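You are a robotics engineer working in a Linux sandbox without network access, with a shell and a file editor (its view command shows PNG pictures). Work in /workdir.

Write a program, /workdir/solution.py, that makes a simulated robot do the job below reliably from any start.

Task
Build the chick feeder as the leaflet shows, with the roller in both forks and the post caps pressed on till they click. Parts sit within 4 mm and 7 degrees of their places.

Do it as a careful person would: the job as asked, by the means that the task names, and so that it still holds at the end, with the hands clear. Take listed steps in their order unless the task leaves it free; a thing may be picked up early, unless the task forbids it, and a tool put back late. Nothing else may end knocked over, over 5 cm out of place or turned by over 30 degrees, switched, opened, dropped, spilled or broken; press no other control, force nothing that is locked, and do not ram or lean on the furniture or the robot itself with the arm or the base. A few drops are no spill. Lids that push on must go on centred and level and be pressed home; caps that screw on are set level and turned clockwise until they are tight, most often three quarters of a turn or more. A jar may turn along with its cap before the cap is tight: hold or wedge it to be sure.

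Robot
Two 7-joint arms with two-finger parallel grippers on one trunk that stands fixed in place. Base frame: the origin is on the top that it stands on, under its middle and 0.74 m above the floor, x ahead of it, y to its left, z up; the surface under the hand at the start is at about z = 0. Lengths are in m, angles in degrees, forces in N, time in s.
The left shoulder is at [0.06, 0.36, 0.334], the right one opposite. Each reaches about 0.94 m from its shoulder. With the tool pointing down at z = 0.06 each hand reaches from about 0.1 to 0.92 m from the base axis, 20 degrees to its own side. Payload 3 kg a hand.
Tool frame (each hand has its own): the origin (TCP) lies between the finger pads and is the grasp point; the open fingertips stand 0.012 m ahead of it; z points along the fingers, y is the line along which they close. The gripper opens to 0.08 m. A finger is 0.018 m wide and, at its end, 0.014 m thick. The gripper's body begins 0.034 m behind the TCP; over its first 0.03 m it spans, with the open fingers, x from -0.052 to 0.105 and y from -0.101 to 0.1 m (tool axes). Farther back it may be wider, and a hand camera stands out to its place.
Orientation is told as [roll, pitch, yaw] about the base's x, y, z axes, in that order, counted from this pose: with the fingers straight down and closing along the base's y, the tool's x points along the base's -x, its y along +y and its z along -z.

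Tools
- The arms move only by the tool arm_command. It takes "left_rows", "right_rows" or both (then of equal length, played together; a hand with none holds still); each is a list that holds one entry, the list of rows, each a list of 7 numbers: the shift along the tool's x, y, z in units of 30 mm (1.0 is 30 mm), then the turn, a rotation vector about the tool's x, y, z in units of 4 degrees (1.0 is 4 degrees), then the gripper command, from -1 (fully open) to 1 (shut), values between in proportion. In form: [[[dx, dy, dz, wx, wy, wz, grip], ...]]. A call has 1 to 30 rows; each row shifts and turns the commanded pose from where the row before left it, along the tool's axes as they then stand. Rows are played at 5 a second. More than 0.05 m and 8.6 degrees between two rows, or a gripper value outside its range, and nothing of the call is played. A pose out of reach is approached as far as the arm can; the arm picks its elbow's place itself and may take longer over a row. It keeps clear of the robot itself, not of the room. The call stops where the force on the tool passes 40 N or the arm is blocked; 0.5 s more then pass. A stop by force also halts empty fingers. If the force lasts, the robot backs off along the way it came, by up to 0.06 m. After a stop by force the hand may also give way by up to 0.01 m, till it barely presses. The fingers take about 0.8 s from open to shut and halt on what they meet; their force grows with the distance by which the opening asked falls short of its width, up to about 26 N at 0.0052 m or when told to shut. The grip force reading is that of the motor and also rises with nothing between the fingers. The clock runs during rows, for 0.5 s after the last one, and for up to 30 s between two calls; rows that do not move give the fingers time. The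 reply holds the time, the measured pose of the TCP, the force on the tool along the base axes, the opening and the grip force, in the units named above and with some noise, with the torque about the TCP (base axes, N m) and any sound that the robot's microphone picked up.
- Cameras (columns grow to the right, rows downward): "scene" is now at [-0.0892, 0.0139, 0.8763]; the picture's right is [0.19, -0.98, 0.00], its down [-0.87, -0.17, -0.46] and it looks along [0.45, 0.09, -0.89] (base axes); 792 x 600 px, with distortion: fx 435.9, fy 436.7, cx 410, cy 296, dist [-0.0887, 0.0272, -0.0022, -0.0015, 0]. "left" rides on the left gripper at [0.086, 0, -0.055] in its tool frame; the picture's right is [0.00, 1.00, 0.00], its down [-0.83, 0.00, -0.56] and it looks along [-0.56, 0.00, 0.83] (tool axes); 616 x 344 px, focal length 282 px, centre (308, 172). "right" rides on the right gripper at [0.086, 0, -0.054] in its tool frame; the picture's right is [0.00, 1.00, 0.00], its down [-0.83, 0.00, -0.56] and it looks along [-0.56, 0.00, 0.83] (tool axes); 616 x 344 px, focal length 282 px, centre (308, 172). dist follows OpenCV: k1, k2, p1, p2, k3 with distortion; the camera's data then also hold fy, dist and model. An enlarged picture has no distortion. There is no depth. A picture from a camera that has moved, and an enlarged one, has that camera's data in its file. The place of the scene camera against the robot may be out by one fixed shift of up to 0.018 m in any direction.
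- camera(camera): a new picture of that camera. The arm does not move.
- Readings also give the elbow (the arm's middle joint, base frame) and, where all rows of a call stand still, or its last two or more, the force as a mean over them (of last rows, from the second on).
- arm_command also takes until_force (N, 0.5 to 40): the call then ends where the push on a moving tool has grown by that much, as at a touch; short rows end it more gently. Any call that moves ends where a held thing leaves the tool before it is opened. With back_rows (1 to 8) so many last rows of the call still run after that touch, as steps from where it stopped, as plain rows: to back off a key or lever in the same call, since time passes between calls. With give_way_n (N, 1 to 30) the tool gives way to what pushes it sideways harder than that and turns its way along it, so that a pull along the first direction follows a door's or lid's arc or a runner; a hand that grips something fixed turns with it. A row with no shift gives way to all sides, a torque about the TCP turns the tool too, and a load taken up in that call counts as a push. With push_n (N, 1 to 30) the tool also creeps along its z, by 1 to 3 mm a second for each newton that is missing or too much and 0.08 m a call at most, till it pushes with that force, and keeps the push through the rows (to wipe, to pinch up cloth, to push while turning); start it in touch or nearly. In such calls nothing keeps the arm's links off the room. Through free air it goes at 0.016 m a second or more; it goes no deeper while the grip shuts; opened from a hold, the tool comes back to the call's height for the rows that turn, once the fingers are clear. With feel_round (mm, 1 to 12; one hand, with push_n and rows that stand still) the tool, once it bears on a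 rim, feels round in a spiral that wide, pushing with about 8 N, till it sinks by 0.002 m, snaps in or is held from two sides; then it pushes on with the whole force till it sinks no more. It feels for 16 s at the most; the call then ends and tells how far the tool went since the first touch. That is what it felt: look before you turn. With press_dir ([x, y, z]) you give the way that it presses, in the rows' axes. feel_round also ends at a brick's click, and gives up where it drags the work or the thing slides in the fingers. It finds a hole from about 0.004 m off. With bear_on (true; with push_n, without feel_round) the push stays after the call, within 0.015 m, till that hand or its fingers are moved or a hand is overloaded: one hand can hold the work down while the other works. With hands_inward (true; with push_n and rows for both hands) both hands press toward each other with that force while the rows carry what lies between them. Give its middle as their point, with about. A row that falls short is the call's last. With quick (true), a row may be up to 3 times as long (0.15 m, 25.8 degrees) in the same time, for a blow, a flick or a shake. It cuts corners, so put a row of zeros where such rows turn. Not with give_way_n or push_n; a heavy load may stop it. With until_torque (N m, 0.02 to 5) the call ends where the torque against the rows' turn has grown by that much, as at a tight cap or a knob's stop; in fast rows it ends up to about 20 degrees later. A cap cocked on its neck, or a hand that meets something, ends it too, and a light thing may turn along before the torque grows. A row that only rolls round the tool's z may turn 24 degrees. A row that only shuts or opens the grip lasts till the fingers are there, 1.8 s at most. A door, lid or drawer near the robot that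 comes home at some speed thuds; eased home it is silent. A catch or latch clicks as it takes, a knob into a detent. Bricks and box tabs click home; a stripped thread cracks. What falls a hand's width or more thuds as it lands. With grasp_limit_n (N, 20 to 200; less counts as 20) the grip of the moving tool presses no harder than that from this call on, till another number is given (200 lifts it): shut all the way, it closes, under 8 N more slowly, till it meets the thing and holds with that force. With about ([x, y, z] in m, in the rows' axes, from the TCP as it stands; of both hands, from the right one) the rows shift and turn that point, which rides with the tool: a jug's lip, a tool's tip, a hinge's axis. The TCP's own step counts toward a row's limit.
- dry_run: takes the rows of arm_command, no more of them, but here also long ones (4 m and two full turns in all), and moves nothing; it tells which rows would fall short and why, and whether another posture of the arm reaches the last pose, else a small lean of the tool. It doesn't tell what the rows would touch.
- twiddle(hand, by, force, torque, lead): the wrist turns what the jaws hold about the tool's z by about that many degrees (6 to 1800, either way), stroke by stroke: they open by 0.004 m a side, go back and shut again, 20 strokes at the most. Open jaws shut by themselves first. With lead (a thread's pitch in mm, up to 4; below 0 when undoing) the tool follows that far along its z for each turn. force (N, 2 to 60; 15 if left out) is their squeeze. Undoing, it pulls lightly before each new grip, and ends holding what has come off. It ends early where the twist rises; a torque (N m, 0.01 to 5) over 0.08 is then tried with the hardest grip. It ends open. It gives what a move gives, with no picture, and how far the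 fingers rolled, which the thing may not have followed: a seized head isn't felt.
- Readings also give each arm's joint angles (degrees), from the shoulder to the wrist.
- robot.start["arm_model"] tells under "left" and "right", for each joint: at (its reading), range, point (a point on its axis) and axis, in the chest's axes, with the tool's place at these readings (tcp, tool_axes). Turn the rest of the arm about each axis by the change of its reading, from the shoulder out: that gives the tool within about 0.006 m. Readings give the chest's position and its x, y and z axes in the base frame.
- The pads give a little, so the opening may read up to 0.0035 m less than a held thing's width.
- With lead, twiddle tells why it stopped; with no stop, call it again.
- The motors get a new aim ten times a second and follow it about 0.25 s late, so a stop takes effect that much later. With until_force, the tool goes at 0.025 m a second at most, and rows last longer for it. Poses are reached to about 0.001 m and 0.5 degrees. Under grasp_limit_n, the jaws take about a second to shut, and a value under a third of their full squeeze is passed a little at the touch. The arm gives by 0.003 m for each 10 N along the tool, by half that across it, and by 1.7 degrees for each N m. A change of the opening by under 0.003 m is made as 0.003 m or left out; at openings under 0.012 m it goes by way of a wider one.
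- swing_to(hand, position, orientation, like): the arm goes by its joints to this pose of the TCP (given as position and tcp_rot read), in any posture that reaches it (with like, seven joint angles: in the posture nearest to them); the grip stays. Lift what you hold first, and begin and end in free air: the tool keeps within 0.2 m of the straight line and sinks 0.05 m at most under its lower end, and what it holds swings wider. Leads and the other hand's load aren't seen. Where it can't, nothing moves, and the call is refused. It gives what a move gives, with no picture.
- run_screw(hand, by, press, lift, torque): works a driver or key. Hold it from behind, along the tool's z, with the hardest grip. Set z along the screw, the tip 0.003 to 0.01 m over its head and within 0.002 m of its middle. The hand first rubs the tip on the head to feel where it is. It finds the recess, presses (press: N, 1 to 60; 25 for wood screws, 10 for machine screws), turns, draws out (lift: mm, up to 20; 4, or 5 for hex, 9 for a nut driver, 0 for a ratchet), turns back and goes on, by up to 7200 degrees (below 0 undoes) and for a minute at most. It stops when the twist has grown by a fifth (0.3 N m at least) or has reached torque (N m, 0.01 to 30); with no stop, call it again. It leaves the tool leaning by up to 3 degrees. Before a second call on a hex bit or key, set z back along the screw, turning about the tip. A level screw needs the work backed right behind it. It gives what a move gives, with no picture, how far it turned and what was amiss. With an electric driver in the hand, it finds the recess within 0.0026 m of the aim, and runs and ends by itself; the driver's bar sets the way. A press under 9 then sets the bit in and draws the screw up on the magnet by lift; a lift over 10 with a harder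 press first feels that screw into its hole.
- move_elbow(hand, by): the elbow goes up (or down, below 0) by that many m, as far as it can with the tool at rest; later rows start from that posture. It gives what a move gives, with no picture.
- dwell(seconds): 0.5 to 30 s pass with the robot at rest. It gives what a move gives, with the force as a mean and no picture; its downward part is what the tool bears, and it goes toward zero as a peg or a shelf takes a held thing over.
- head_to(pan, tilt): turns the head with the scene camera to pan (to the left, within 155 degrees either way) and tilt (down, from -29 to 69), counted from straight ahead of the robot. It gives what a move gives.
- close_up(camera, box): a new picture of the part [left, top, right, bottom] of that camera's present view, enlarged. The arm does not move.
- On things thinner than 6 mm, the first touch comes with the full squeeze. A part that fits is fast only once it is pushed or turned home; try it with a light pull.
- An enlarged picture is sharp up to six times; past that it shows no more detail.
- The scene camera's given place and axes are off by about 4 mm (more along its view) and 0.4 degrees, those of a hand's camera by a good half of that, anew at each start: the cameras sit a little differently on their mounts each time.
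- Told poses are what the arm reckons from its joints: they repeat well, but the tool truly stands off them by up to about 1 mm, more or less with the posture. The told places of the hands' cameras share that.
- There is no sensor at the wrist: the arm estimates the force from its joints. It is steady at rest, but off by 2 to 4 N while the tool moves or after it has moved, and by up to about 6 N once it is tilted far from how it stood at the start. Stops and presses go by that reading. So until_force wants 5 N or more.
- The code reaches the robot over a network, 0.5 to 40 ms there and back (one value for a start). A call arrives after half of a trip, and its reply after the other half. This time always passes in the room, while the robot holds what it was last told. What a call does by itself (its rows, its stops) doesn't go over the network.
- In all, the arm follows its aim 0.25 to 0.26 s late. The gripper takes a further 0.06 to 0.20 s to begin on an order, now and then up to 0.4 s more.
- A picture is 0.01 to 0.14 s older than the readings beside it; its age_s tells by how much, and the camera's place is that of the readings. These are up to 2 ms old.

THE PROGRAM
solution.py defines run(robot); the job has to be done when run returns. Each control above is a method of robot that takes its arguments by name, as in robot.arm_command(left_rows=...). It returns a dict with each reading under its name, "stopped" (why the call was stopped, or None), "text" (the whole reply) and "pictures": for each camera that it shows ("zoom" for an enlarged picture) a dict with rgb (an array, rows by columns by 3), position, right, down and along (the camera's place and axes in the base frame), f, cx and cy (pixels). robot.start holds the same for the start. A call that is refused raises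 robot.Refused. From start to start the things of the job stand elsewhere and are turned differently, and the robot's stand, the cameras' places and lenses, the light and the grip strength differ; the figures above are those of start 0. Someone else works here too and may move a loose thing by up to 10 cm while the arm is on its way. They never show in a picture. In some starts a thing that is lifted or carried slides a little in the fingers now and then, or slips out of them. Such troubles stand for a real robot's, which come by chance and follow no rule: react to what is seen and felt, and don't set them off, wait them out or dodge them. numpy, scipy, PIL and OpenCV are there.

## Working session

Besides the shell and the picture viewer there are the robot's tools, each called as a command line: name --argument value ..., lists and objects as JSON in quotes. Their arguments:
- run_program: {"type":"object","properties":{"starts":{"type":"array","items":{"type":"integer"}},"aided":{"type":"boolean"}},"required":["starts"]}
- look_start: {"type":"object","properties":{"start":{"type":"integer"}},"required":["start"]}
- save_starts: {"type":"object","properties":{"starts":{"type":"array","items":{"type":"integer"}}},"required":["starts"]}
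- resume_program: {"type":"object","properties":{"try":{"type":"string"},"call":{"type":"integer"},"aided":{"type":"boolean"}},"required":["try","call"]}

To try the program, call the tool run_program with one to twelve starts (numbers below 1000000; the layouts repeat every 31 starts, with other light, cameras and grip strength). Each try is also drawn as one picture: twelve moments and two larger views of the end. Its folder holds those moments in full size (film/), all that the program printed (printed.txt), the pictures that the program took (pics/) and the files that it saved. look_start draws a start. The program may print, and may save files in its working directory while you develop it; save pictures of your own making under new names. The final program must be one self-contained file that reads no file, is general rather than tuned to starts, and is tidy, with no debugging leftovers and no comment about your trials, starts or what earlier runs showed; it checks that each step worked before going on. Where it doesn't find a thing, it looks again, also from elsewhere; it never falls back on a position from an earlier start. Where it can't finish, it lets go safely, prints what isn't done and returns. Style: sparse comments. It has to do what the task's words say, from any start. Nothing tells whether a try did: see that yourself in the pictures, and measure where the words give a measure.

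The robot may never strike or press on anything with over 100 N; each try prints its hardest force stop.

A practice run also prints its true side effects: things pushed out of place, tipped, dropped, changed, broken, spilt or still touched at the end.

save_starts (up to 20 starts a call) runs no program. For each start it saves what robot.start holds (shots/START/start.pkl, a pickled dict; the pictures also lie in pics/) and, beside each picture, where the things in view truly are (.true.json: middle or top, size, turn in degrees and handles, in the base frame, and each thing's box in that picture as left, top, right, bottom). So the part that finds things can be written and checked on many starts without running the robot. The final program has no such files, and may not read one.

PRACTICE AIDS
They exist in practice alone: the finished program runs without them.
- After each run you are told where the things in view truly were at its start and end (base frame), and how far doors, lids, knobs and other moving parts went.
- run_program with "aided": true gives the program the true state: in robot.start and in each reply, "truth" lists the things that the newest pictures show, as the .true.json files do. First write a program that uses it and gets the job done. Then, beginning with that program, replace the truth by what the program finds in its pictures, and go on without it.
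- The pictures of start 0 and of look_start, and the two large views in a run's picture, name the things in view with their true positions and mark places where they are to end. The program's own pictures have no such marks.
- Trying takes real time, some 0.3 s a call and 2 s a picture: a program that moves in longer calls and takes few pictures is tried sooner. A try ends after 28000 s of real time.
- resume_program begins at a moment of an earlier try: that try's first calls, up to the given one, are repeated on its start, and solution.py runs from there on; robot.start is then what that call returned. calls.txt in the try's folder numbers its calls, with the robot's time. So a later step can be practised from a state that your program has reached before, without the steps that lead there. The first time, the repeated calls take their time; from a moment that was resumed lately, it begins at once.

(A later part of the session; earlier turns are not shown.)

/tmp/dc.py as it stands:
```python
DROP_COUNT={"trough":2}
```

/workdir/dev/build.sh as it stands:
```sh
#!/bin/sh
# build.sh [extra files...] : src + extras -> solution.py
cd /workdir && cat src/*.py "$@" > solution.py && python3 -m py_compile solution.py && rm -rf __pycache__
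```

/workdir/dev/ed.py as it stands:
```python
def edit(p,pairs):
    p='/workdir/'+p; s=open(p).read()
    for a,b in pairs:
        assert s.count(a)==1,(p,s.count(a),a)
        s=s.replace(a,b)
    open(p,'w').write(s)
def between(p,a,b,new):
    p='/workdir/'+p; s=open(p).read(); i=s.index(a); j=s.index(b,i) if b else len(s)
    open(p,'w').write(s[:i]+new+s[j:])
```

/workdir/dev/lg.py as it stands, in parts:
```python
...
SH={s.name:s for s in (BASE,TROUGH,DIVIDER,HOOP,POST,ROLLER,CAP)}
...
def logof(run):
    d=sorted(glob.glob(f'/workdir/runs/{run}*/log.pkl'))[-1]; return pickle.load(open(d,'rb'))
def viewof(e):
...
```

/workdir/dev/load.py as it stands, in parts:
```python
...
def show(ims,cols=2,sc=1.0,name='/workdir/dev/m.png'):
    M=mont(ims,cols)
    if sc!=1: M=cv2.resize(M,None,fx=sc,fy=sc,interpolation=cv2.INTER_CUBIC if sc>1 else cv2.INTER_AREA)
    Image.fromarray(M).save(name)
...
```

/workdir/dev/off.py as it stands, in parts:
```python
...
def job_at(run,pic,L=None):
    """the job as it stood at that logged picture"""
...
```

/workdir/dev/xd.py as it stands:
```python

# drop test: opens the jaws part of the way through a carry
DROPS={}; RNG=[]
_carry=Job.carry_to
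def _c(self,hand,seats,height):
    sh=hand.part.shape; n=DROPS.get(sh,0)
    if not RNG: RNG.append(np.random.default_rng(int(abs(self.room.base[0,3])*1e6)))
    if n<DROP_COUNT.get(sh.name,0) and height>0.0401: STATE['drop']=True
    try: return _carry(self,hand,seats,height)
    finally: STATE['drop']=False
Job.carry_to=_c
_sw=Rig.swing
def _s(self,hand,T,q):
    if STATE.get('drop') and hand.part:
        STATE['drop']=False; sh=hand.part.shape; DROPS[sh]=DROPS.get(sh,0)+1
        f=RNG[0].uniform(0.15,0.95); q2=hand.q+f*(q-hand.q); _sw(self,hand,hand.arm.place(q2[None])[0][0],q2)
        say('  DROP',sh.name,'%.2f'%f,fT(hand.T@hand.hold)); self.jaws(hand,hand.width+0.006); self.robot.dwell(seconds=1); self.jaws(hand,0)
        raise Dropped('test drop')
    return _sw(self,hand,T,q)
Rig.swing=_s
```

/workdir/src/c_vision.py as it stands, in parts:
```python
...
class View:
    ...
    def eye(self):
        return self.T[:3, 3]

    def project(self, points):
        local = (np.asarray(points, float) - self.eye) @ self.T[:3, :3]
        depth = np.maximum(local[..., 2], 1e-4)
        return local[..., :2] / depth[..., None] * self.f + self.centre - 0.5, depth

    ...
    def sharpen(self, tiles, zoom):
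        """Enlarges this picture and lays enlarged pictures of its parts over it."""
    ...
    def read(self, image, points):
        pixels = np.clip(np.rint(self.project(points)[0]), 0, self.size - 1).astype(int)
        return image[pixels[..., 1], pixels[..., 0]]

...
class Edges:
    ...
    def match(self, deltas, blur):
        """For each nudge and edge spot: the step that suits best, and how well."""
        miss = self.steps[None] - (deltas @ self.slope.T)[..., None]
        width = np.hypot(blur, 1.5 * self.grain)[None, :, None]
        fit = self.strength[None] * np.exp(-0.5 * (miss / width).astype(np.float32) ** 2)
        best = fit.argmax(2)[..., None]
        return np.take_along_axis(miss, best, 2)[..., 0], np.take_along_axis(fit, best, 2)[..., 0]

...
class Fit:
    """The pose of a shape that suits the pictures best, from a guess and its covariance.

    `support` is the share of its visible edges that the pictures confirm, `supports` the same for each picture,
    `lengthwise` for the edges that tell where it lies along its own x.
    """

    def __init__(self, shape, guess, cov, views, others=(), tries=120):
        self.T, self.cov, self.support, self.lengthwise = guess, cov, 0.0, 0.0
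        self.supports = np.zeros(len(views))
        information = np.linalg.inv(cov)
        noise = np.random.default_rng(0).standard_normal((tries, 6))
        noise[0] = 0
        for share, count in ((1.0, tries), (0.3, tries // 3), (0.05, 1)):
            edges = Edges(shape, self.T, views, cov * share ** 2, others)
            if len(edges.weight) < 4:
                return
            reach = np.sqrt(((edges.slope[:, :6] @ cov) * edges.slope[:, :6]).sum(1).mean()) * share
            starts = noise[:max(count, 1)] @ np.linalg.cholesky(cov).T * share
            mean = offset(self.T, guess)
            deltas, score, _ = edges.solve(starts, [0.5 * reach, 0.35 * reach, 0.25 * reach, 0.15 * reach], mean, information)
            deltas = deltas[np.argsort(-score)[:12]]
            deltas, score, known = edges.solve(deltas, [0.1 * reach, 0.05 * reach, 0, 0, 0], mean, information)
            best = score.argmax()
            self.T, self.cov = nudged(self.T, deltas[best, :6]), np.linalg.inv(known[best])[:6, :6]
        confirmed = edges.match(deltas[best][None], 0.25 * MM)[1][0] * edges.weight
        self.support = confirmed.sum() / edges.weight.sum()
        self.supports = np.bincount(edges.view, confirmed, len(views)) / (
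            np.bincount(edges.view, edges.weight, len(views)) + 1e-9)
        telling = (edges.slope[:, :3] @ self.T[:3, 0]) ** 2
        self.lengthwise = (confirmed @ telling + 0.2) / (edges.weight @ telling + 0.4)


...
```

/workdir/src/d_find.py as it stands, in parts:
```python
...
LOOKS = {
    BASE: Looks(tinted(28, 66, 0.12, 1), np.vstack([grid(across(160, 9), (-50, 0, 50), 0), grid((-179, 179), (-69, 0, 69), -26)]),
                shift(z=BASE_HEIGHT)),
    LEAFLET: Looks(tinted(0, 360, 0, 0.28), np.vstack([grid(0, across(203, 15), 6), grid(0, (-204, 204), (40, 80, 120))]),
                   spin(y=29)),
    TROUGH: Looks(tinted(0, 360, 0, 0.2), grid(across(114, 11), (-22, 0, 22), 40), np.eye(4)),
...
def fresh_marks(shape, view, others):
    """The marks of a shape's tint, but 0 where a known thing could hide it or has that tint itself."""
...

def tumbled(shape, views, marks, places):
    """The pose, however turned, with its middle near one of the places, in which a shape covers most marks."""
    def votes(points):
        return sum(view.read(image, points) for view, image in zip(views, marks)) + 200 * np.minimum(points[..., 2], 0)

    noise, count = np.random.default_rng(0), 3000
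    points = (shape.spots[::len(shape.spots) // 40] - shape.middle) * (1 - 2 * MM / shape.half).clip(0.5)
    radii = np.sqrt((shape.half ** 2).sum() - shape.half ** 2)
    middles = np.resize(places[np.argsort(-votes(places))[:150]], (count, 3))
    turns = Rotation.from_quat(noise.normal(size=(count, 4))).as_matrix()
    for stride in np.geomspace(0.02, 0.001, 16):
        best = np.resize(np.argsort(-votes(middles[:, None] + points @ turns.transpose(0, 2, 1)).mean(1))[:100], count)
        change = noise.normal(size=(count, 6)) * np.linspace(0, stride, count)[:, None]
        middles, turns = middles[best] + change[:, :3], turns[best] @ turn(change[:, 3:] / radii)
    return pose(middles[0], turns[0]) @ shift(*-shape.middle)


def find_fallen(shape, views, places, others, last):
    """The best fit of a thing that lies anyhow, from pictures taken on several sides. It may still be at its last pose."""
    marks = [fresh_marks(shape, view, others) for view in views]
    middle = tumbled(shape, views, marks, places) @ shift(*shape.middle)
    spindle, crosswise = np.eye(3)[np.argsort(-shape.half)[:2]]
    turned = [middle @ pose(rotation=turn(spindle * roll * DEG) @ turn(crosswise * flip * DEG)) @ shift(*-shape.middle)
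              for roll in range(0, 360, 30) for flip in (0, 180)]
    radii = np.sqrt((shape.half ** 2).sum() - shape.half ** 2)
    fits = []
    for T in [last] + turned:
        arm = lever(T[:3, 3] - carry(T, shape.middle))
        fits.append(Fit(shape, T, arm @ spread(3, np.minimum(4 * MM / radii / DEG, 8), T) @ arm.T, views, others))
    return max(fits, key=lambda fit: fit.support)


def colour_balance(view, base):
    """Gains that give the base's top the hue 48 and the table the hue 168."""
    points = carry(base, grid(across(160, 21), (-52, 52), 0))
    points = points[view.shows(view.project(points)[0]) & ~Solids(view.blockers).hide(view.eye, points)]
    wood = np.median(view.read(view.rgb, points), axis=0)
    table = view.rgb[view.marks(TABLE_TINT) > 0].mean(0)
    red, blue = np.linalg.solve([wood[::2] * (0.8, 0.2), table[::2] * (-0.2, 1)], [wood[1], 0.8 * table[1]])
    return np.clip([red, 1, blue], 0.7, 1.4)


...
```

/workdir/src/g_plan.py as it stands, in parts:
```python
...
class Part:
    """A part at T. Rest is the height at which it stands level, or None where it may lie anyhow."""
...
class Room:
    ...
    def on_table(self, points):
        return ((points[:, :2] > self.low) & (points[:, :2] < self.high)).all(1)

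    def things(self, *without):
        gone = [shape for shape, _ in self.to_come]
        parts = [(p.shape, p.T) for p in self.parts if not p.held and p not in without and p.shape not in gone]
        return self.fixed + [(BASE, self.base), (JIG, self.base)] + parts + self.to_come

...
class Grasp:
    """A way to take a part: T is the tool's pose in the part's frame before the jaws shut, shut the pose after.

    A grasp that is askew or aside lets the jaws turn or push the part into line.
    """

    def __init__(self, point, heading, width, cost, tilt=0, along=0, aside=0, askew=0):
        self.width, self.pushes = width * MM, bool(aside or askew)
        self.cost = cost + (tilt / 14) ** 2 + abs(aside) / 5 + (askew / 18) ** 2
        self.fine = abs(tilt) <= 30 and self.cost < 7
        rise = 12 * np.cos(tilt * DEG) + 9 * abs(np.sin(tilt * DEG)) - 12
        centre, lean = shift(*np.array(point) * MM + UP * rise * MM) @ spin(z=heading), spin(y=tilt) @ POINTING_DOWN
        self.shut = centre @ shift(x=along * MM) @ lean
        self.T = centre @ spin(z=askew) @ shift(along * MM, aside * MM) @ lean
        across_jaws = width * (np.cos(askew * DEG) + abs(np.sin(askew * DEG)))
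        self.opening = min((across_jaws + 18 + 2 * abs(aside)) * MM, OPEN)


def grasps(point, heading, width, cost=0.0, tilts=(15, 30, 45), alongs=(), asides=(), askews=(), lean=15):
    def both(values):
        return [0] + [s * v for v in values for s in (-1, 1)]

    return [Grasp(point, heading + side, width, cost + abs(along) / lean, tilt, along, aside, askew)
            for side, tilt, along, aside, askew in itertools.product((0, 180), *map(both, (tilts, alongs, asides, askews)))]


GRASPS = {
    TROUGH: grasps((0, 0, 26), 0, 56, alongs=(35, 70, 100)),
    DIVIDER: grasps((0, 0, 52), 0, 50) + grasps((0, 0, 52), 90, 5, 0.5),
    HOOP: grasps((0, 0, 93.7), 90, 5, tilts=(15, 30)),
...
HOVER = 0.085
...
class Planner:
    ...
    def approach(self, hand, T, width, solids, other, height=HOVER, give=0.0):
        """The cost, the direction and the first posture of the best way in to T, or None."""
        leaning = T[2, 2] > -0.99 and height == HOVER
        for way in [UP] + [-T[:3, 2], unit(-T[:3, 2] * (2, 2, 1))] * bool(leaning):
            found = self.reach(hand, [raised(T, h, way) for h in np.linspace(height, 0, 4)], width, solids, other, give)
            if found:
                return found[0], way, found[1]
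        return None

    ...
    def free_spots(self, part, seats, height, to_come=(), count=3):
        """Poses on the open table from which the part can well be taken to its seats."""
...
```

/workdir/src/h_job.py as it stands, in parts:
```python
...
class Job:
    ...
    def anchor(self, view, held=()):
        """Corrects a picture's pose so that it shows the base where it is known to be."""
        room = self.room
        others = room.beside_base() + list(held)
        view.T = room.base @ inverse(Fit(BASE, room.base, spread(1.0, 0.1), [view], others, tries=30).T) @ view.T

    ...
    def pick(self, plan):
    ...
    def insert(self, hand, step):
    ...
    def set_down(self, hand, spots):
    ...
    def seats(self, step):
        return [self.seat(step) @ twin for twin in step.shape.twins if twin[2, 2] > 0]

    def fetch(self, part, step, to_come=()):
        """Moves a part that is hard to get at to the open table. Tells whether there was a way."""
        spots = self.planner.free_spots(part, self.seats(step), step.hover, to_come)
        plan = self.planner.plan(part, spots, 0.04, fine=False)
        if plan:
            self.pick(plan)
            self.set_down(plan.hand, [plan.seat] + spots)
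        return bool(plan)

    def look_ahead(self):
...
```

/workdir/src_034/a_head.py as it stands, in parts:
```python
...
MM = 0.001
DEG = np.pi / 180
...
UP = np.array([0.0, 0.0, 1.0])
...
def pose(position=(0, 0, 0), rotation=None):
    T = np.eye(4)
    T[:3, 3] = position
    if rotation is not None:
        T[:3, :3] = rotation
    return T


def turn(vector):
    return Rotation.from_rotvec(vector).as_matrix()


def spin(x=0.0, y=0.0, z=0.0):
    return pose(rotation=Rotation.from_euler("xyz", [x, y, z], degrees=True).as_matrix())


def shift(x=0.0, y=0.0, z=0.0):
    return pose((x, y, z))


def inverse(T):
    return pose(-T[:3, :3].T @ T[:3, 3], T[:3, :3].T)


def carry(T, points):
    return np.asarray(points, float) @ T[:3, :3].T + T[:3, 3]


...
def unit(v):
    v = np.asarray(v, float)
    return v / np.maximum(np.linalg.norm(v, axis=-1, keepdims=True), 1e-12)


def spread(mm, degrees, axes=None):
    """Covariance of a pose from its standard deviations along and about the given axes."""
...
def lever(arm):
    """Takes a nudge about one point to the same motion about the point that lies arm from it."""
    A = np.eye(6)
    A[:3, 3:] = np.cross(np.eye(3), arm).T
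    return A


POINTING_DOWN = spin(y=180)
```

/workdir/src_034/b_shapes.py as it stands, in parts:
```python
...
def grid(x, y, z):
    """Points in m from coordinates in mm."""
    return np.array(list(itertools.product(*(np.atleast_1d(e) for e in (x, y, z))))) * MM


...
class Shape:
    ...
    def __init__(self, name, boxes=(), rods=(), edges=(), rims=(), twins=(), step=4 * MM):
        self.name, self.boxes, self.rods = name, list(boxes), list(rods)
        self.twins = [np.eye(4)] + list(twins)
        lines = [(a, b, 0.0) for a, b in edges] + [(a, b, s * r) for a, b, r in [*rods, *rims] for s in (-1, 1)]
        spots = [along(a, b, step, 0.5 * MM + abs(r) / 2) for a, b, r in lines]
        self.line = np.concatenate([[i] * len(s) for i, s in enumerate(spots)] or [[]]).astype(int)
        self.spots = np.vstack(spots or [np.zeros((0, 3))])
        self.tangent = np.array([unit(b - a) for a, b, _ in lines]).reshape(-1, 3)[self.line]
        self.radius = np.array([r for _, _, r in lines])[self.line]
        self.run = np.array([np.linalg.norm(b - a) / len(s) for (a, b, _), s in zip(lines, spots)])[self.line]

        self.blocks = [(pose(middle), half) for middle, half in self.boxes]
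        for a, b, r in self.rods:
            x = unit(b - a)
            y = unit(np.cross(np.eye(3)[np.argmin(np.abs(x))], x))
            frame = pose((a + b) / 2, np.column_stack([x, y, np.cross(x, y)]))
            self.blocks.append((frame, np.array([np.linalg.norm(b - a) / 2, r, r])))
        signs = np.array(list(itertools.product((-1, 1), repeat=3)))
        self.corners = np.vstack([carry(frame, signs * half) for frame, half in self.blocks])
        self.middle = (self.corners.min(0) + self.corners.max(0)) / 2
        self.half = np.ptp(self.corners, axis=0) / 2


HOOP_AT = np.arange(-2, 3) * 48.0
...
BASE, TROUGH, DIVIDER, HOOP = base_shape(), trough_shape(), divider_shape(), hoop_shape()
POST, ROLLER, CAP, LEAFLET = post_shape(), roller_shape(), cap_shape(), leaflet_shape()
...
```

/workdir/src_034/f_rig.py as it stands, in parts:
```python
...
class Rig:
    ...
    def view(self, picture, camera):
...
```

```bash
cd /workdir && for d in runs/035_*/; do echo "== $d $(tail -1 $d/log.txt)"; grep -E "DROP|RETRIEVE|fallen|!!|PICK trough|BUILT" $d/log.txt | cut -c1-190 | uniq -c | head -9; done
```

```text
== runs/035_start1/ END t=691 calls 211 real 2024 cpu 491
      1 #30 t=77 PICK trough right cost 0.6 tool [0.0 0.0 26.0][0.0 -0.0 0.0] part [185.3 153.9 0.0][0.0 0.0 61.8]
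      1   DROP trough 0.36 [258.6 140.4 99.0][-0.0 0.2 71.9]
      1   !! Dropped test drop
      1   RETRIEVE trough pic 25 [258.6 140.4 98.9][-0.0 0.2 71.9] None
      1   fallen trough pic 27 views 4 0.77 [0.73 0.67 0.85 0.85] [251.5 146.6 40.1][179.7 -0.1 77.6] err[-0.3 0.6 0.1] tilt 0 cpu 16.8
      1   !! Trouble no trough was found that can be taken
      1   RETRIEVE trough pic 35 [251.5 146.6 40.1][179.7 -0.1 77.6] None
      1   fallen trough pic 37 views 4 0.79 [0.77 0.72 0.83 0.85] [251.6 146.5 40.1][179.6 0.0 77.6] err[-0.2 0.4 0.1] tilt 0 cpu 17.3
      1   !! Trouble no trough was found that can be taken
== runs/035_start2/ END t=328 calls 164 real 1429 cpu 296
      1 #50 t=164 PICK trough right cost 0.5 tool [0.0 0.0 26.0][0.0 -0.0 180.0] part [205.2 41.6 0.0][0.0 0.0 -70.2]
      1   DROP trough 0.42 [282.7 30.4 101.2][0.3 0.0 -78.6]
      1   !! Dropped test drop
      1   RETRIEVE trough pic 32 [282.6 30.5 101.1][0.3 0.1 -78.6] None
      1   fallen trough pic 34 views 4 0.44 [0.47 0.66 0.34 0.21] [282.1 21.1 39.4][-114.2 -0.8 95.1] err[-3.1 -0.4 11.2] tilt 0 cpu 17.1
      1   fallen trough pic 35 views 5 0.40 [0.36 0.59 0.27 0.24 0.47] [279.6 21.8 50.2][-113.9 -1.3 95.4] err[-5.6 0.2 22.1] tilt 0 cpu 20.5
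      1   fallen trough pic 36 views 6 0.40 [0.34 0.38 0.43 0.30 0.48 0.46] [286.4 21.6 46.5][-133.1 -0.2 94.7] err[4.8 0.4 12.9] tilt 0 cpu 24.0
      1   fallen trough pic 37 views 7 0.42 [0.40 0.50 0.31 0.31 0.53 0.46 0.45] [263.6 21.2 51.8][-154.4 0.0 -85.3] err[5.2 1.9 13.8] tilt 0 cpu 26.1
      1 #87 t=287 PICK trough right cost 2.8 tool [-35.0 0.0 26.0][0.0 -0.0 180.0] part [267.3 20.5 0.0][0.0 0.0 -85.3]
== runs/035_start3/ END t=567 calls 217 real 1637 cpu 328
      1 #30 t=87 PICK trough left cost 5.1 tool [35.0 0.0 27.9][0.0 15.0 0.0] part [117.0 -47.4 0.0][0.0 0.0 -99.6]
      1   DROP trough 0.85 [298.6 -65.7 118.5][-0.2 -0.1 -91.6]
      1   !! Dropped test drop
      1   RETRIEVE trough pic 25 [299.1 -65.8 118.6][-0.2 -0.1 -91.6] None
      1   fallen trough pic 27 views 4 0.48 [0.31 0.39 0.59 0.66] [294.7 -66.0 35.2][-4.6 0.3 -91.7] err[-1.7 -0.2 -2.9] tilt 0 cpu 16.1
      1 #60 t=134 PICK trough right cost 0.4 tool [0.0 0.0 26.0][0.0 -0.0 180.0] part [294.7 -66.0 35.2][-4.6 0.3 -91.7]
      1   DROP trough 0.85 [328.7 -61.2 124.9][-1.0 0.2 -90.0]
      1   !! Dropped test drop
      1   RETRIEVE trough pic 38 [328.6 -61.2 124.9][-0.9 0.2 -90.0] None
== runs/035_start4/ END t=736 calls 301 real 1894 cpu 406
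      1 #54 t=138 PICK trough right cost 6.8 tool [-70.0 0.0 27.9][0.0 15.0 180.0] part [120.9 -20.6 0.0][0.0 0.0 -105.1]
      1   !! Dropped the trough slipped out of the fingers
      1   RETRIEVE trough pic 29 [121.5 -21.0 77.1][0.0 -0.1 -105.0] None
      3   !! Refusal the left arm cannot swing there: it found no way there; nothing moved
      1   fallen trough pic 31 views 4 0.80 [0.77 0.78 0.84 0.82] [121.3 -17.9 40.5][-179.7 0.2 -105.2] err[0.4 0.1 0.5] tilt 0 cpu 14.7
      1   !! Trouble no trough was found that can be taken
      1   RETRIEVE trough pic 39 [121.3 -17.9 40.5][-179.7 0.2 -105.2] None
      3   !! Refusal the left arm cannot swing there: it found no way there; nothing moved
      1   fallen trough pic 41 views 4 0.81 [0.77 0.79 0.85 0.83] [121.4 -17.9 40.7][-179.8 0.1 -105.2] err[0.5 0.2 0.7] tilt 0 cpu 16.3
== runs/035_start5/ END t=639 calls 209 real 1851 cpu 401
      1 #34 t=101 PICK trough right cost 6.1 tool [70.0 0.0 26.0][0.0 -0.0 0.0] part [136.1 49.2 0.0][0.0 0.0 114.2]
      1   DROP trough 0.52 [245.5 26.0 98.7][-0.3 1.7 101.7]
      1   !! Dropped test drop
      1   RETRIEVE trough pic 26 [245.4 26.0 98.7][-0.3 1.7 101.7] None
      1   fallen trough pic 28 views 4 0.77 [0.75 0.75 0.81 0.82] [215.8 12.5 27.9][89.8 -0.1 -84.1] err[-0.1 -0.6 -0.0] tilt 90 cpu 15.6
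      1   !! Trouble no trough was found that can be taken
      1   RETRIEVE trough pic 36 [215.8 12.5 27.9][89.8 -0.1 -84.1] None
      1   fallen trough pic 38 views 4 0.73 [0.72 0.63 0.86 0.79] [215.6 12.5 27.9][-90.0 0.1 95.9] err[-0.3 -0.6 -0.1] tilt 90 cpu 17.0
      1   !! Trouble no trough was found that can be taken
== runs/035_start6/ END t=798 calls 260 real 2159 cpu 530
      1   !! Refusal the right arm cannot swing there: it found no way there; nothing moved
      1 #59 t=160 PICK trough left cost 0.6 tool [0.0 0.0 26.0][0.0 -0.0 180.0] part [165.3 -139.8 0.0][0.0 0.0 76.3]
      1   !! Moved the trough has been moved
      1 #78 t=178 PICK trough left cost 3.3 tool [-35.0 0.0 26.0][0.0 -0.0 180.0] part [110.6 -79.9 0.0][0.0 0.0 76.2]
      1   DROP trough 0.34 [197.7 -146.3 99.2][1.1 0.7 82.2]
      1   !! Dropped test drop
      1   RETRIEVE trough pic 39 [197.7 -146.2 99.2][1.1 0.7 82.2] None
      1   fallen trough pic 41 views 4 0.76 [0.76 0.72 0.81 0.74] [196.8 -145.1 40.8][179.6 -0.2 84.2] err[-0.0 0.0 0.8] tilt 0 cpu 17.3
      1   !! Trouble no trough was found that can be taken
== runs/035_start7/ END t=563 calls 202 real 1670 cpu 347
      1 #30 t=75 PICK trough left cost 2.7 tool [0.0 0.0 27.9][0.0 15.0 180.0] part [177.5 58.7 0.0][0.0 0.0 121.7]
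      1   DROP trough 0.56 [294.4 83.8 105.8][0.2 1.5 103.6]
      1   !! Dropped test drop
      1   RETRIEVE trough pic 25 [294.2 83.7 105.6][0.2 1.5 103.6] None
      1   fallen trough pic 27 views 4 0.73 [0.69 0.70 0.80 0.81] [260.8 69.9 27.1][-89.8 -0.1 97.9] err[-0.0 0.2 -0.8] tilt 90 cpu 16.6
      1   !! Trouble no trough was found that can be taken
      1   RETRIEVE trough pic 35 [260.8 69.9 27.1][-89.8 -0.1 97.9] None
      1   fallen trough pic 37 views 4 0.75 [0.82 0.84 0.70 0.71] [220.4 64.1 27.8][89.5 0.1 97.9] err[-0.8 -0.2 -0.0] tilt 90 cpu 14.4
      1   !! Trouble no trough was found that can be taken
== runs/035_start78/ END t=742 calls 221 real 2315 cpu 700
      1 #34 t=91 PICK trough left cost 1.6 tool [0.0 0.0 26.0][0.0 -0.0 180.0] part [168.1 -88.5 0.0][0.0 0.0 76.3]
      1   DROP trough 0.56 [263.4 -79.8 106.6][-0.2 0.1 84.0]
      1   !! Dropped test drop
      1   RETRIEVE trough pic 26 [263.0 -80.0 106.5][-0.1 0.2 83.9] None
      1   fallen trough pic 28 views 4 0.73 [0.69 0.67 0.82 0.80] [228.7 -72.5 28.3][-89.9 0.0 87.3] err[-0.3 0.5 0.3] tilt 90 cpu 15.5
      1   !! Trouble no trough was found that can be taken
      1   RETRIEVE trough pic 36 [228.7 -72.5 28.3][-89.9 0.0 87.3] None
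      1   fallen trough pic 38 views 4 0.75 [0.76 0.70 0.68 0.89] [188.8 -70.7 27.8][89.8 0.0 87.3] err[-0.2 0.4 -0.1] tilt 90 cpu 15.5
      1   !! Trouble no trough was found that can be taken
```

```bash
cd /workdir && cat > dev/fall.py <<'P'
from off import *
NAMES={'trough':'feed trough','hoop':'wire hoop','divider':'trough divider','post':'forked post','roller':'guard roller','cap':'post cap'}
def pT(s):
    a=[float(x) for x in re.findall(r'-?\d+\.\d+',s)]; return shift(*np.array(a[:3])/1000)@spin(*a[3:6])
def cases(run,most=9):
    d=sorted(glob.glob(f'/workdir/runs/{run}*/log.pkl'))[-1][:-7]; L=logof(run); out=[]; txt=open(d+'log.txt').read().split('\n'); fresh=False
    for i,l in enumerate(txt):
        if 'Dropped' in l: fresh=True
        m=re.match(r'  RETRIEVE (\w+) pic (\d+) (\[.*\]) ',l)
        if not m or not fresh or len(out)>=most: continue
        fresh=False; sh=SH[m[1]]; k=int(m[2]); j=job_at(run,k,L)
        v=viewof(L[k-7]); v.sharpen([viewof(e) for e in L[k-6:k]],2.5); j.anchor(v); v.blockers+=[t for t in j.room.fixed if t[0] is LEAFLET]
        views=[v]
        while k<len(L) and L[k]['tag'].startswith('retrieve') and L[k]['cam']!='scene' and len(views)<4: views.append(viewof(L[k])); k+=1
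        tr=[x for e in L[int(m[2])-7:k] for x in e['truth'] or [] if x['name']==NAMES[m[1]]]; last=pT(m[3])
        known=[carry(T,s.middle) for s,T in j.room.things() if s is sh]
        tr=[x for x in tr if all(np.linalg.norm(x['centre']-c)>0.01 for c in known)]
        places=grid(np.arange(0,900,10),np.arange(-900,900,10),np.arange(10,130,10)); places=places[j.room.on_table(places)]
        out.append(dict(run=run,shape=sh,views=views,others=j.room.things(),last=last,truth=tr[-1] if tr else None,places=places,job=j))
    return out
def err(c,T):
    x=c['truth']; return 'none' if x is None else 'err %s tilt %.0f/%s'%(np.round((carry(T,c['shape'].middle)-x['centre'])*1000,1),np.arccos(np.clip(T[2,2],-1,1))/DEG,x['tilt'])
def crop(v,im,p,r=0.17,size=(330,250)):
    px,d=v.project(p); h=v.f*r/d; M=np.array([[size[0]/2/h,0,0],[0,size[0]/2/h,0]]); M[:,2]=np.array(size)/2-px*size[0]/2/h
    return cv2.warpAffine(im,M,size,flags=cv2.INTER_AREA)
P
cat > dev/t50.py <<'P'
from fall import *
ims=[]
for run in ('035_start2','035_start3'):
    for c in cases(run)[-1:]:
        p=np.array(c['truth']['centre']); print(run,c['truth'])
        ims+=[crop(v,v.rgb,p) for v in c['views']]
        for v in c['views']:
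            m=fresh_marks(c['shape'],v,c['others']); ims.append(crop(v,np.dstack([np.uint8((m+1)*127)]*3),p))
show(ims,4,0.9)
P
cd dev && python3 t50.py
```

```text
035_start2 {'name': 'feed trough', 'centre': [0.267, 0.02, 0.02], 'size': [0.24, 0.056, 0.04], 'yaw': -85.0, 'tilt': 0, 'foot_top_z': [0.0, 0.04]}
035_start3 {'name': 'feed trough', 'centre': [0.336, -0.06, 0.051], 'size': [0.24, 0.056, 0.04], 'yaw': -90.0, 'tilt': 0, 'foot_top_z': [0.031, 0.071]}
```

View /workdir/dev/m.png

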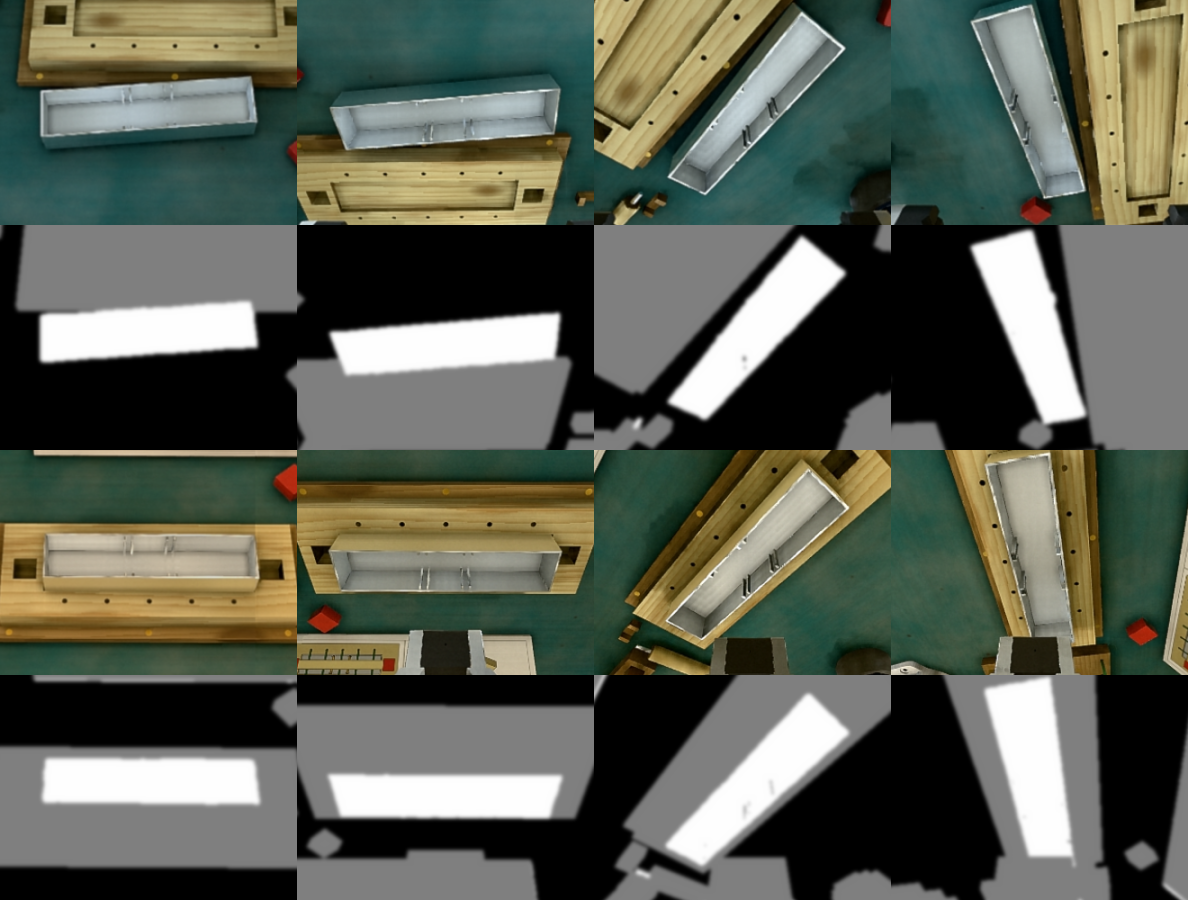

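```bash
cd /workdir && cat > /tmp/e3.py <<'P'
import sys; sys.path.insert(0,'/workdir/dev')
from ed import *
edit('src/c_vision.py',[('''        self.T, self.cov, self.support, self.lengthwise = guess, cov, 0.0, 0.0
''','''        self.T, self.cov, self.support, self.lengthwise, self.extent = guess, cov, 0.0, 0.0, 0.0
'''),
('''        self.support = confirmed.sum() / edges.weight.sum()
''','''        self.extent = edges.weight.sum()
        self.support = confirmed.sum() / self.extent
'''),
('''    `support` is the share of its visible edges that the pictures confirm, `supports` the same for each picture,
    `lengthwise` for the edges that tell where it lies along its own x.
''','''    `support` is the share of its visible edges (`extent` in all) that the pictures confirm, `supports` the same
    for each picture, `lengthwise` for the edges that tell where it lies along its own x.
''')])
edit('src/d_find.py',[('''    points = (shape.spots[::len(shape.spots) // 40] - shape.middle) * (1 - 2 * MM / shape.half).clip(0.5)
''','''    points = LOOKS[shape].core - shape.middle
''')])
P
python3 /tmp/e3.py; cat > dev/t51.py <<'P'
from fall import *
import time
for run in sys.argv[1:]:
    for c in cases(run):
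        shape,views,others=c['shape'],c['views'],c['others']; t=time.time()
        marks=[fresh_marks(shape,v,others) for v in views]; T0=tumbled(shape,views,marks,c['places']); print(run,shape.name,'tumbled',err(c,T0),'%.1fs'%(time.time()-t))
        middle=T0@shift(*shape.middle); spindle,_,thin=np.eye(3)[np.argsort(-shape.half)]; radii=np.sqrt((shape.half**2).sum()-shape.half**2); R=[]
        for roll in range(0,360,30):
            T=middle@pose(rotation=turn(spindle*roll*DEG)@turn(thin*np.pi*(roll>=180)))@shift(*-shape.middle); arm=lever(T[:3,3]-middle[:3,3])
            f=Fit(shape,T,arm@spread(4,np.minimum(4*MM/radii/DEG,8),T)@arm.T,views,others); R.append((f,roll))
        for f,roll in sorted(R,key=lambda r:-(r[0].support-0.3)*r[0].extent)[:3]: print('    ',roll,'%.2f %.0f %.1f'%(f.support,f.extent,(f.support-0.3)*f.extent),err(c,f.T))
P
cd dev && (python3 t51.py 035_start1 035_start2 035_start3 035_start4 > /tmp/a.txt 2>&1 & python3 t51.py 035_start5 035_start6 035_start7/ 035_start78 > /tmp/b.txt 2>&1; wait); cat /tmp/a.txt /tmp/b.txt
```

```text
035_start1 trough tumbled err [10.7 -3.5 14.4] tilt 125/0 3.1s
     60 0.47 89 15.5 err [ 3.6  1.9 10.4] tilt 162/0
     120 0.42 100 12.3 err [ 8.2  1.1 25.5] tilt 113/0
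     240 0.35 199 10.6 err [ 5.2 -0.1  7.3] tilt 18/0
035_start2 trough tumbled err [ 8.7 -1.7 20.6] tilt 142/0 2.1s
     330 0.54 107 25.8 err [0.7 0.2 3.1] tilt 115/0
     120 0.43 101 13.4 err [ 7.2  3.9 19. ] tilt 108/0
     270 0.35 187 10.2 err [ 6.2  0.2 22.2] tilt 47/0
035_start3 trough tumbled err [-16.5  -5.2   1. ] tilt 108/0 3.5s
     300 0.51 88 18.1 err [-1.  -0.   0.1] tilt 179/0
     210 0.37 109 8.0 err [-6.8  1.3 -0.2] tilt 97/0
     180 0.35 141 6.4 err [-14.7   0.6  -9. ] tilt 76/0
035_start3 trough tumbled err [16.1 -4.1  6.2] tilt 116/0 2.7s
     0 0.38 84 6.4 err [ 6.5 -4.5  8.3] tilt 126/0
     150 0.39 70 6.1 err [11.3 -1.2  1.4] tilt 104/0
     240 0.32 185 3.8 err [ 3.4 -0.5  3.8] tilt 11/0
035_start4 trough tumbled err [17.9 -6.1 20.2] tilt 116/0 2.9s
     270 0.42 81 9.8 err [ 6.4 -0.2 16. ] tilt 151/0
     180 0.38 128 9.7 err [ 7.1 -6.2 15.9] tilt 77/0
     330 0.35 88 4.0 err [ 8.   0.5 19.8] tilt 145/0
035_start5 trough tumbled err [-18.8  -7.   16.5] tilt 118/90 4.0s
     60 0.45 93 13.6 err [-8.1 -1.4  7.7] tilt 180/90
     0 0.41 100 11.3 err [-10.9  -0.1  11.9] tilt 117/90
     90 0.37 86 6.3 err [-14.1  -1.8  22.4] tilt 153/90
035_start6 trough tumbled err [-20.9  -0.7 -12.3] tilt 51/0 3.7s
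     120 0.44 124 17.5 err [-8.8  1.  -6.9] tilt 88/0
     180 0.36 91 5.6 err [-16.3   1.4 -11.5] tilt 146/0
     300 0.35 101 5.0 err [-12.    0.9  -9.8] tilt 97/0
Traceback (most recent call last):
  File "/workdir/dev/t51.py", line 4, in <module>
    for c in cases(run):
             ~~~~~^^^^^
  File "/workdir/dev/fall.py", line 6, in cases
    d=sorted(glob.glob(f'/workdir/runs/{run}*/log.pkl'))[-1][:-7]; L=logof(run); out=[]; txt=open(d+'log.txt').read().split('\n'); fresh=False
      ~~~~~~~~~~~~~~~~~~~~~~~~~~~~~~~~~~~~~~~~~~~~~~~~~~^^^^
IndexError: list index out of range
```

```bash
cd /workdir && cat > /tmp/e3.py <<'P'
import sys; sys.path.insert(0,'/workdir/dev')
from ed import *
between('src/d_find.py','def tumbled(','def find_fallen','''def tumbled(shape, views, marks, places):
    """The pose, however turned, near one of the places, in which the thing's outline best suits the marks."""
    def votes(points):
        return sum(view.read(image, points) for view, image in zip(views, marks))

    noise, count, core = np.random.default_rng(0), 3000, LOOKS[shape].core
    centre, half = (core.min(0) + core.max(0)) / 2, np.ptp(core, axis=0) / 2
    ring = (core - centre) * (shape.half + 5 * MM) / np.maximum(half, MM)
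    points = np.vstack([core - centre, ring[(np.abs(ring) > shape.half).any(1)]])
    weights = np.where(np.arange(len(points)) < len(core), 1, -0.5)
    middles = np.resize(places[np.argsort(-votes(places))[:150]], (count, 3))
    turns = Rotation.from_quat(noise.normal(size=(count, 4))).as_matrix()
    for stride in np.geomspace(0.02, 0.001, 16):
        best = np.resize(np.argsort(-votes(middles[:, None] + points @ turns.transpose(0, 2, 1)) @ weights)[:100], count)
        change = noise.normal(size=(count, 6)) * np.linspace(0, stride, count)[:, None]
        middles, turns = middles[best] + change[:, :3], turns[best] @ turn(change[:, 3:] / shape.radii)
    return pose(middles[0], turns[0]) @ shift(*-centre)


''')
edit('src/b_shapes.py',[('''        self.half = np.ptp(self.corners, axis=0) / 2
''','''        self.half = np.ptp(self.corners, axis=0) / 2
        self.radii = np.sqrt(self.half @ self.half - self.half ** 2)
''')])
edit('dev/fall.py',[("glob.glob(f'/workdir/runs/{run}*/log.pkl'))[-1][:-7]; L=logof(run)","glob.glob(f'/workdir/runs/{run}*/log.pkl'))[-1][:-7]; L=logof(run)")])
P
python3 /tmp/e3.py; sed -i "s#/workdir/runs/{run}\*/log.pkl#/workdir/runs/{run}/log.pkl#" dev/fall.py dev/lg.py dev/off.py
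cd dev && (python3 t51.py 035_start1 035_start2 035_start3 035_start4 > /tmp/a.txt 2>&1 & python3 t51.py 035_start5 035_start6 035_start7 035_start78 > /tmp/b.txt 2>&1; wait); cat /tmp/a.txt /tmp/b.txt
```

```text
035_start1 trough tumbled err [-0.7 -0.  -0.7] tilt 1/0 4.3s
     0 0.59 198 56.7 err [-0.2  0.6 -0.4] tilt 0/0
     330 0.58 198 54.4 err [-0.5  0.6 -0.7] tilt 1/0
     180 0.77 86 40.6 err [-0.3  0.6  0.1] tilt 180/0
035_start2 trough tumbled err [ 0.6  0.  39.4] tilt 178/0 4.2s
     300 0.42 90 11.0 err [ 3.9  1.  31.2] tilt 118/0
     60 0.39 87 8.3 err [-4.2 -0.2 29.9] tilt 125/0
     120 0.35 155 7.6 err [-1.1  0.2 39.4] tilt 71/0
035_start3 trough tumbled err [-1.6  1.6 36.8] tilt 179/0 4.9s
     60 0.44 85 11.6 err [ 4.2  0.1 31.4] tilt 124/0
     240 0.36 146 9.3 err [-3.  -0.3 40.7] tilt 77/0
     120 0.36 144 9.3 err [-1.9  0.1 34.5] tilt 62/0
035_start3 trough tumbled err [ 0.5  1.1 -0.6] tilt 4/0 3.8s
     0 0.60 172 51.3 err [-0.9 -0.7 -0.7] tilt 0/0
     330 0.59 172 49.7 err [-0.9 -0.7 -0.7] tilt 0/0
     180 0.72 65 27.0 err [-1.  -0.7 -0.5] tilt 180/0
035_start4 trough tumbled err [ 1.2  0.1 40.5] tilt 178/0 4.2s
     240 0.35 140 7.4 err [ 3.9  8.4 40.7] tilt 75/0
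     0 0.36 85 5.0 err [-1.4  5.7 38.7] tilt 170/0
     300 0.36 80 4.5 err [ 6.1  3.2 29.8] tilt 119/0
035_start5 trough tumbled err [ 1.8  1.3 -1. ] tilt 19/90 5.1s
     300 0.77 129 60.8 err [-0.1 -0.6 -0. ] tilt 90/90
     270 0.77 129 60.7 err [-0.1 -0.6 -0. ] tilt 90/90
     90 0.72 130 54.7 err [-0.1 -0.6  0. ] tilt 90/90
035_start6 trough tumbled err [ 0.2 -0.4  0.6] tilt 0/0 5.3s
     180 0.76 86 39.3 err [-0.   0.   0.8] tilt 180/0
     0 0.50 197 38.5 err [ 0.1 -0.   0.8] tilt 0/0
     240 0.52 100 22.1 err [ 0.6 -0.3 -0.6] tilt 108/0
035_start7 trough tumbled err [-0.1  0.6 -3.3] tilt 16/90 4.6s
     300 0.73 126 54.4 err [-0.   0.2 -0.8] tilt 90/90
     270 0.73 126 54.4 err [-0.   0.2 -0.8] tilt 90/90
     120 0.70 127 50.3 err [ 0.   0.2 -0.8] tilt 89/90
035_start78 trough tumbled err [ 1.3 -2.3 -5.1] tilt 20/90 4.6s
     90 0.73 126 54.0 err [-0.3  0.5  0.3] tilt 90/90
     60 0.73 126 53.8 err [-0.3  0.5  0.3] tilt 90/90
     270 0.67 127 47.5 err [-0.2  0.5  0.3] tilt 90/90
```

```bash
cd /workdir && cat > /tmp/e3.py <<'P'
import sys; sys.path.insert(0,'/workdir/dev')
from ed import *
edit('src/d_find.py',[('''    return pose(middles[0], turns[0]) @ shift(*-centre)
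''','''    return pose(middles[0], turns[0]) @ spin(x=180 * (turns[0, 2, 2] < 0)) @ shift(*-centre)
''')])
between('src/d_find.py','    spindle, crosswise','def colour_balance','''    spindle, _, thin = np.eye(3)[np.argsort(-shape.half)]
    rolled = [middle @ pose(rotation=turn(spindle * roll * DEG) @ turn(thin * np.pi * (roll >= 180))) @ shift(*-shape.middle)
              for roll in range(0, 360, 30)]
    fits = []
    for T in [last] + rolled:
        arm = lever(T[:3, 3] - carry(T, shape.middle))
        fits.append(Fit(shape, T, arm @ spread(4, np.minimum(4 * MM / shape.radii / DEG, 8), T) @ arm.T, views, others))
    return max(fits, key=lambda fit: (fit.support - 0.2) * fit.extent * (4 + fit.T[2, 2]))


''')
edit('src/g_plan.py',[
('''    A grasp that is askew or aside lets the jaws turn or push the part into line.
    """

    def __init__(self, point, heading, width, cost, tilt=0, along=0, aside=0, askew=0):
''','''    A grasp that is askew or aside lets the jaws turn or push the part into line. With roll, the part lies on its side.
    """

    def __init__(self, point, heading, width, cost, tilt=0, along=0, aside=0, askew=0, roll=0):
'''),
('''        centre, lean = shift(*np.array(point) * MM + UP * rise * MM) @ spin(z=heading), spin(y=tilt) @ POINTING_DOWN
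''','''        centre = spin(x=-roll) @ shift(*np.array(point) * MM + UP * rise * MM) @ spin(z=heading)
        lean = spin(y=tilt) @ POINTING_DOWN
'''),
('''asides=(), askews=(), lean=15):''','''asides=(), askews=(), lean=15, roll=0):'''),
('''tilt, along, aside, askew)
            for side''','''tilt, along, aside, askew, roll)
            for side'''),
('''    TROUGH: grasps((0, 0, 26), 0, 56, alongs=(35, 70, 100)),
''','''    TROUGH: grasps((0, 0, 26), 0, 56, alongs=(35, 70, 100)) + [
        grasp for side in (-1, 1) for grasp in grasps((0, -20 * side, 22), 0, 40, 7.0, alongs=(35, 70), roll=90 * side)],
'''),
('''        leaning = T[2, 2] > -0.99 and height == HOVER
        for way in [UP] + [-T[:3, 2], unit(-T[:3, 2] * (2, 2, 1))] * bool(leaning):
''','''        leaning, rolled = T[2, 2] > -0.99 and height == HOVER, abs(T[2, 1]) > 0.15
        for way in [-T[:3, 2]] if rolled else [UP] + [-T[:3, 2], unit(-T[:3, 2] * (2, 2, 1))] * bool(leaning):
'''),
])
edit('src/h_job.py',[
('''        spots = self.planner.free_spots(part, self.seats(step), step.hover, to_come)
        plan = self.planner.plan(part, spots, 0.04, fine=False)
        if plan:
            self.pick(plan)
            self.set_down(plan.hand, [plan.seat] + spots)
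        return bool(plan)
''','''        # A trough that lies on its side is set down on one edge, leaning so far that it tips onto its underside.
        side = round(part.T[2, 1] * 0.7) * (part.shape is TROUGH)
        lean = shift(y=-side * TROUGH.half[1]) @ spin(x=side * 52) @ shift(y=side * TROUGH.half[1])
        spots = [T @ lean for T in self.planner.free_spots(part, self.seats(step), step.hover, to_come)]
        plan = self.planner.plan(part, spots, 0.04, fine=False)
        if plan:
            self.pick(plan)
            self.set_down(plan.hand, [plan.seat] + spots)
            if side:
                part.T, part.rest = part.T @ inverse(lean), 0.0
        return bool(plan)
'''),
])
P
python3 /tmp/e3.py; cat > dev/t52.py <<'P'
from fall import *
import time
for run in sys.argv[1:]:
    for c in cases(run):
        shape,views,others,j=c['shape'],c['views'],c['others'],c['job']; t=time.time()
        f=find_fallen(shape,views,c['places'],others,c['last']); print(run,shape.name,'%.2f'%f.support,np.round(f.supports,2),err(c,f.T),fmt(f.T),'%.1fs'%(time.time()-t))
        part=Part(shape,f.T,None); j.room.parts.append(part); step=next(s for s in j.steps if s.shape is shape and not s.part); t=time.time()
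        for h in j.rig.hands: h.T,h.q=h.park
        j.pick=lambda pl:print('   pick',pl.hand.name,'%.1f'%pl.cost,fmt(pl.grasp.T@POINTING_DOWN),'to',fmt(pl.seat)); j.set_down=lambda *a:None
        pl=j.planner.plan(part,j.seats(step),step.hover)
        if pl: j.pick(pl)
        else: print('   fetch',j.fetch(part,step),'%.1fs'%(time.time()-t))
P
cd dev && (python3 t52.py 035_start1 035_start2 035_start3 035_start4 > /tmp/a.txt 2>&1 & python3 t52.py 035_start5 035_start6 035_start7 035_start78 > /tmp/b.txt 2>&1; wait); cat /tmp/a.txt /tmp/b.txt
```

```text
035_start1 trough 0.59 [0.54 0.53 0.65 0.64] err [-0.2  0.6 -0.4] tilt 0/0 [251.93 146.54  -0.4 ] [   0.47   -0.02 -102.39] 15.0s
   pick right 0.5 [ 0.  0. 26.] [  0.  -0. 180.] to [385.32  90.44  31.04] [  0.01   0.01 -89.8 ]
035_start2 trough 0.58 [0.49 0.56 0.64 0.61] err [ 0.2  0.3 -0.3] tilt 1/0 [267.33  20.35  -0.29] [-0.51 -0.1  94.73] 15.5s
   pick right 2.2 [ 0.    0.   27.92] [ 0. 15.  0.] to [385.12  -9.45  30.96] [-0.    0.   90.14]
035_start3 trough 0.63 [0.47 0.61 0.71 0.75] err [ 0.1 -0.2 -0.4] tilt 1/0 [298.33 -66.18  37.65] [  0.7    0.02 -91.64] 17.7s
   pick right 0.4 [ 0.  0. 26.] [  0.  -0. 180.] to [334.85 -60.16  30.66] [ -0.    -0.02 -89.95]
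035_start3 trough 0.60 [0.45 0.52 0.74 0.7 ] err [-0.9 -0.7 -0.7] tilt 0/0 [335.13 -60.73  30.3 ] [  0.12  -0.07 -90.13] 15.6s
   pick right 0.4 [ 0.  0. 26.] [  0.  -0. 180.] to [334.85 -60.16  30.66] [ -0.    -0.02 -89.95]
035_start4 trough 0.61 [0.44 0.64 0.68 0.68] err [ 0.5  0.2 -0.1] tilt 0/0 [121.57 -17.88  -0.09] [-0.35  0.03 74.8 ] 15.2s
   pick right 6.2 [70.  0. 26.] [ 0. -0.  0.] to [385.2   -9.92  31.23] [-0.   -0.01 90.13]
035_start5 trough 0.77 [0.75 0.74 0.82 0.82] err [-0.1 -0.6 -0. ] tilt 90/90 [215.75  12.46  27.92] [ 89.83  -0.07 -84.07] 18.5s
   pick left 7.9 [ 0. 22. 20.] [-90.   0.   0.] to [459.3  358.89  22.06] [ 52.     0.   -84.07]
   fetch True 5.5s
035_start6 trough 0.50 [0.5  0.44 0.52 0.52] err [ 0.1 -0.   0.8] tilt 0/0 [ 197.23 -145.      0.78] [  0.45   0.16 -95.81] 16.8s
   pick left 0.6 [ 0.  0. 26.] [ 0. -0.  0.] to [ 385.13 -209.55   31.17] [ -0.     0.01 -89.89]
035_start7 trough 0.73 [0.68 0.7  0.8  0.81] err [-0.   0.2 -0.8] tilt 90/90 [260.79  69.9   27.11] [ 89.81   0.06 -82.12] 18.1s
   pick right 7.6 [ 0. 22. 20.] [ 90.   0. 180.] to [139.34  78.53  22.06] [ 52.     0.   -82.12]
   fetch True 3.7s
035_start78 trough 0.73 [0.7  0.67 0.82 0.79] err [-0.3  0.5  0.3] tilt 90/90 [228.69 -72.46  28.28] [ 89.93  -0.02 -92.7 ] 16.9s
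   pick left 7.5 [ 0. 22. 20.] [-90.   0.   0.] to [459.25 200.51  22.06] [ 52.    0.  -92.7]
   fetch True 3.8s
```

```bash
cd /workdir && python3 - <<'P'
s=open('dev/xd.py').read()
s=s.replace("sh=hand.part.shape; n=DROPS.get(sh,0)\n","sh=hand.part.shape; STATE['key']=sum(bool(s.part) for s in self.steps); n=DROPS.get(STATE['key'],0)\n").replace("DROPS[sh]=DROPS.get(sh,0)+1","DROPS[STATE['key']]=DROPS.get(STATE['key'],0)+1")
s+="RESTARTS=5\n"
open('dev/xd.py','w').write(s)
P
echo 'DROP_COUNT={"trough":1,"post":1,"roller":1}' > /tmp/dc.py
dev/build.sh dev/dbg.py dev/xd.py /tmp/dc.py && echo ok
cat > dev/d.sh <<'P'
#!/bin/sh
for d in /workdir/runs/$1*/; do echo "== $(basename $d) built $(grep -c BUILT $d/log.txt) $(tail -1 $d/log.txt)"; grep -E "DROP|fallen|!!|FETCH|fetched|Error" $d/log.txt | grep -v "test drop\|Refusal" | sed 's/^ *//' | cut -c1-${W:-150} | uniq -c | sed 's/^ *1 / /' | head -${N:-14}; done
P
chmod +x dev/d.sh
```

```text
ok
```

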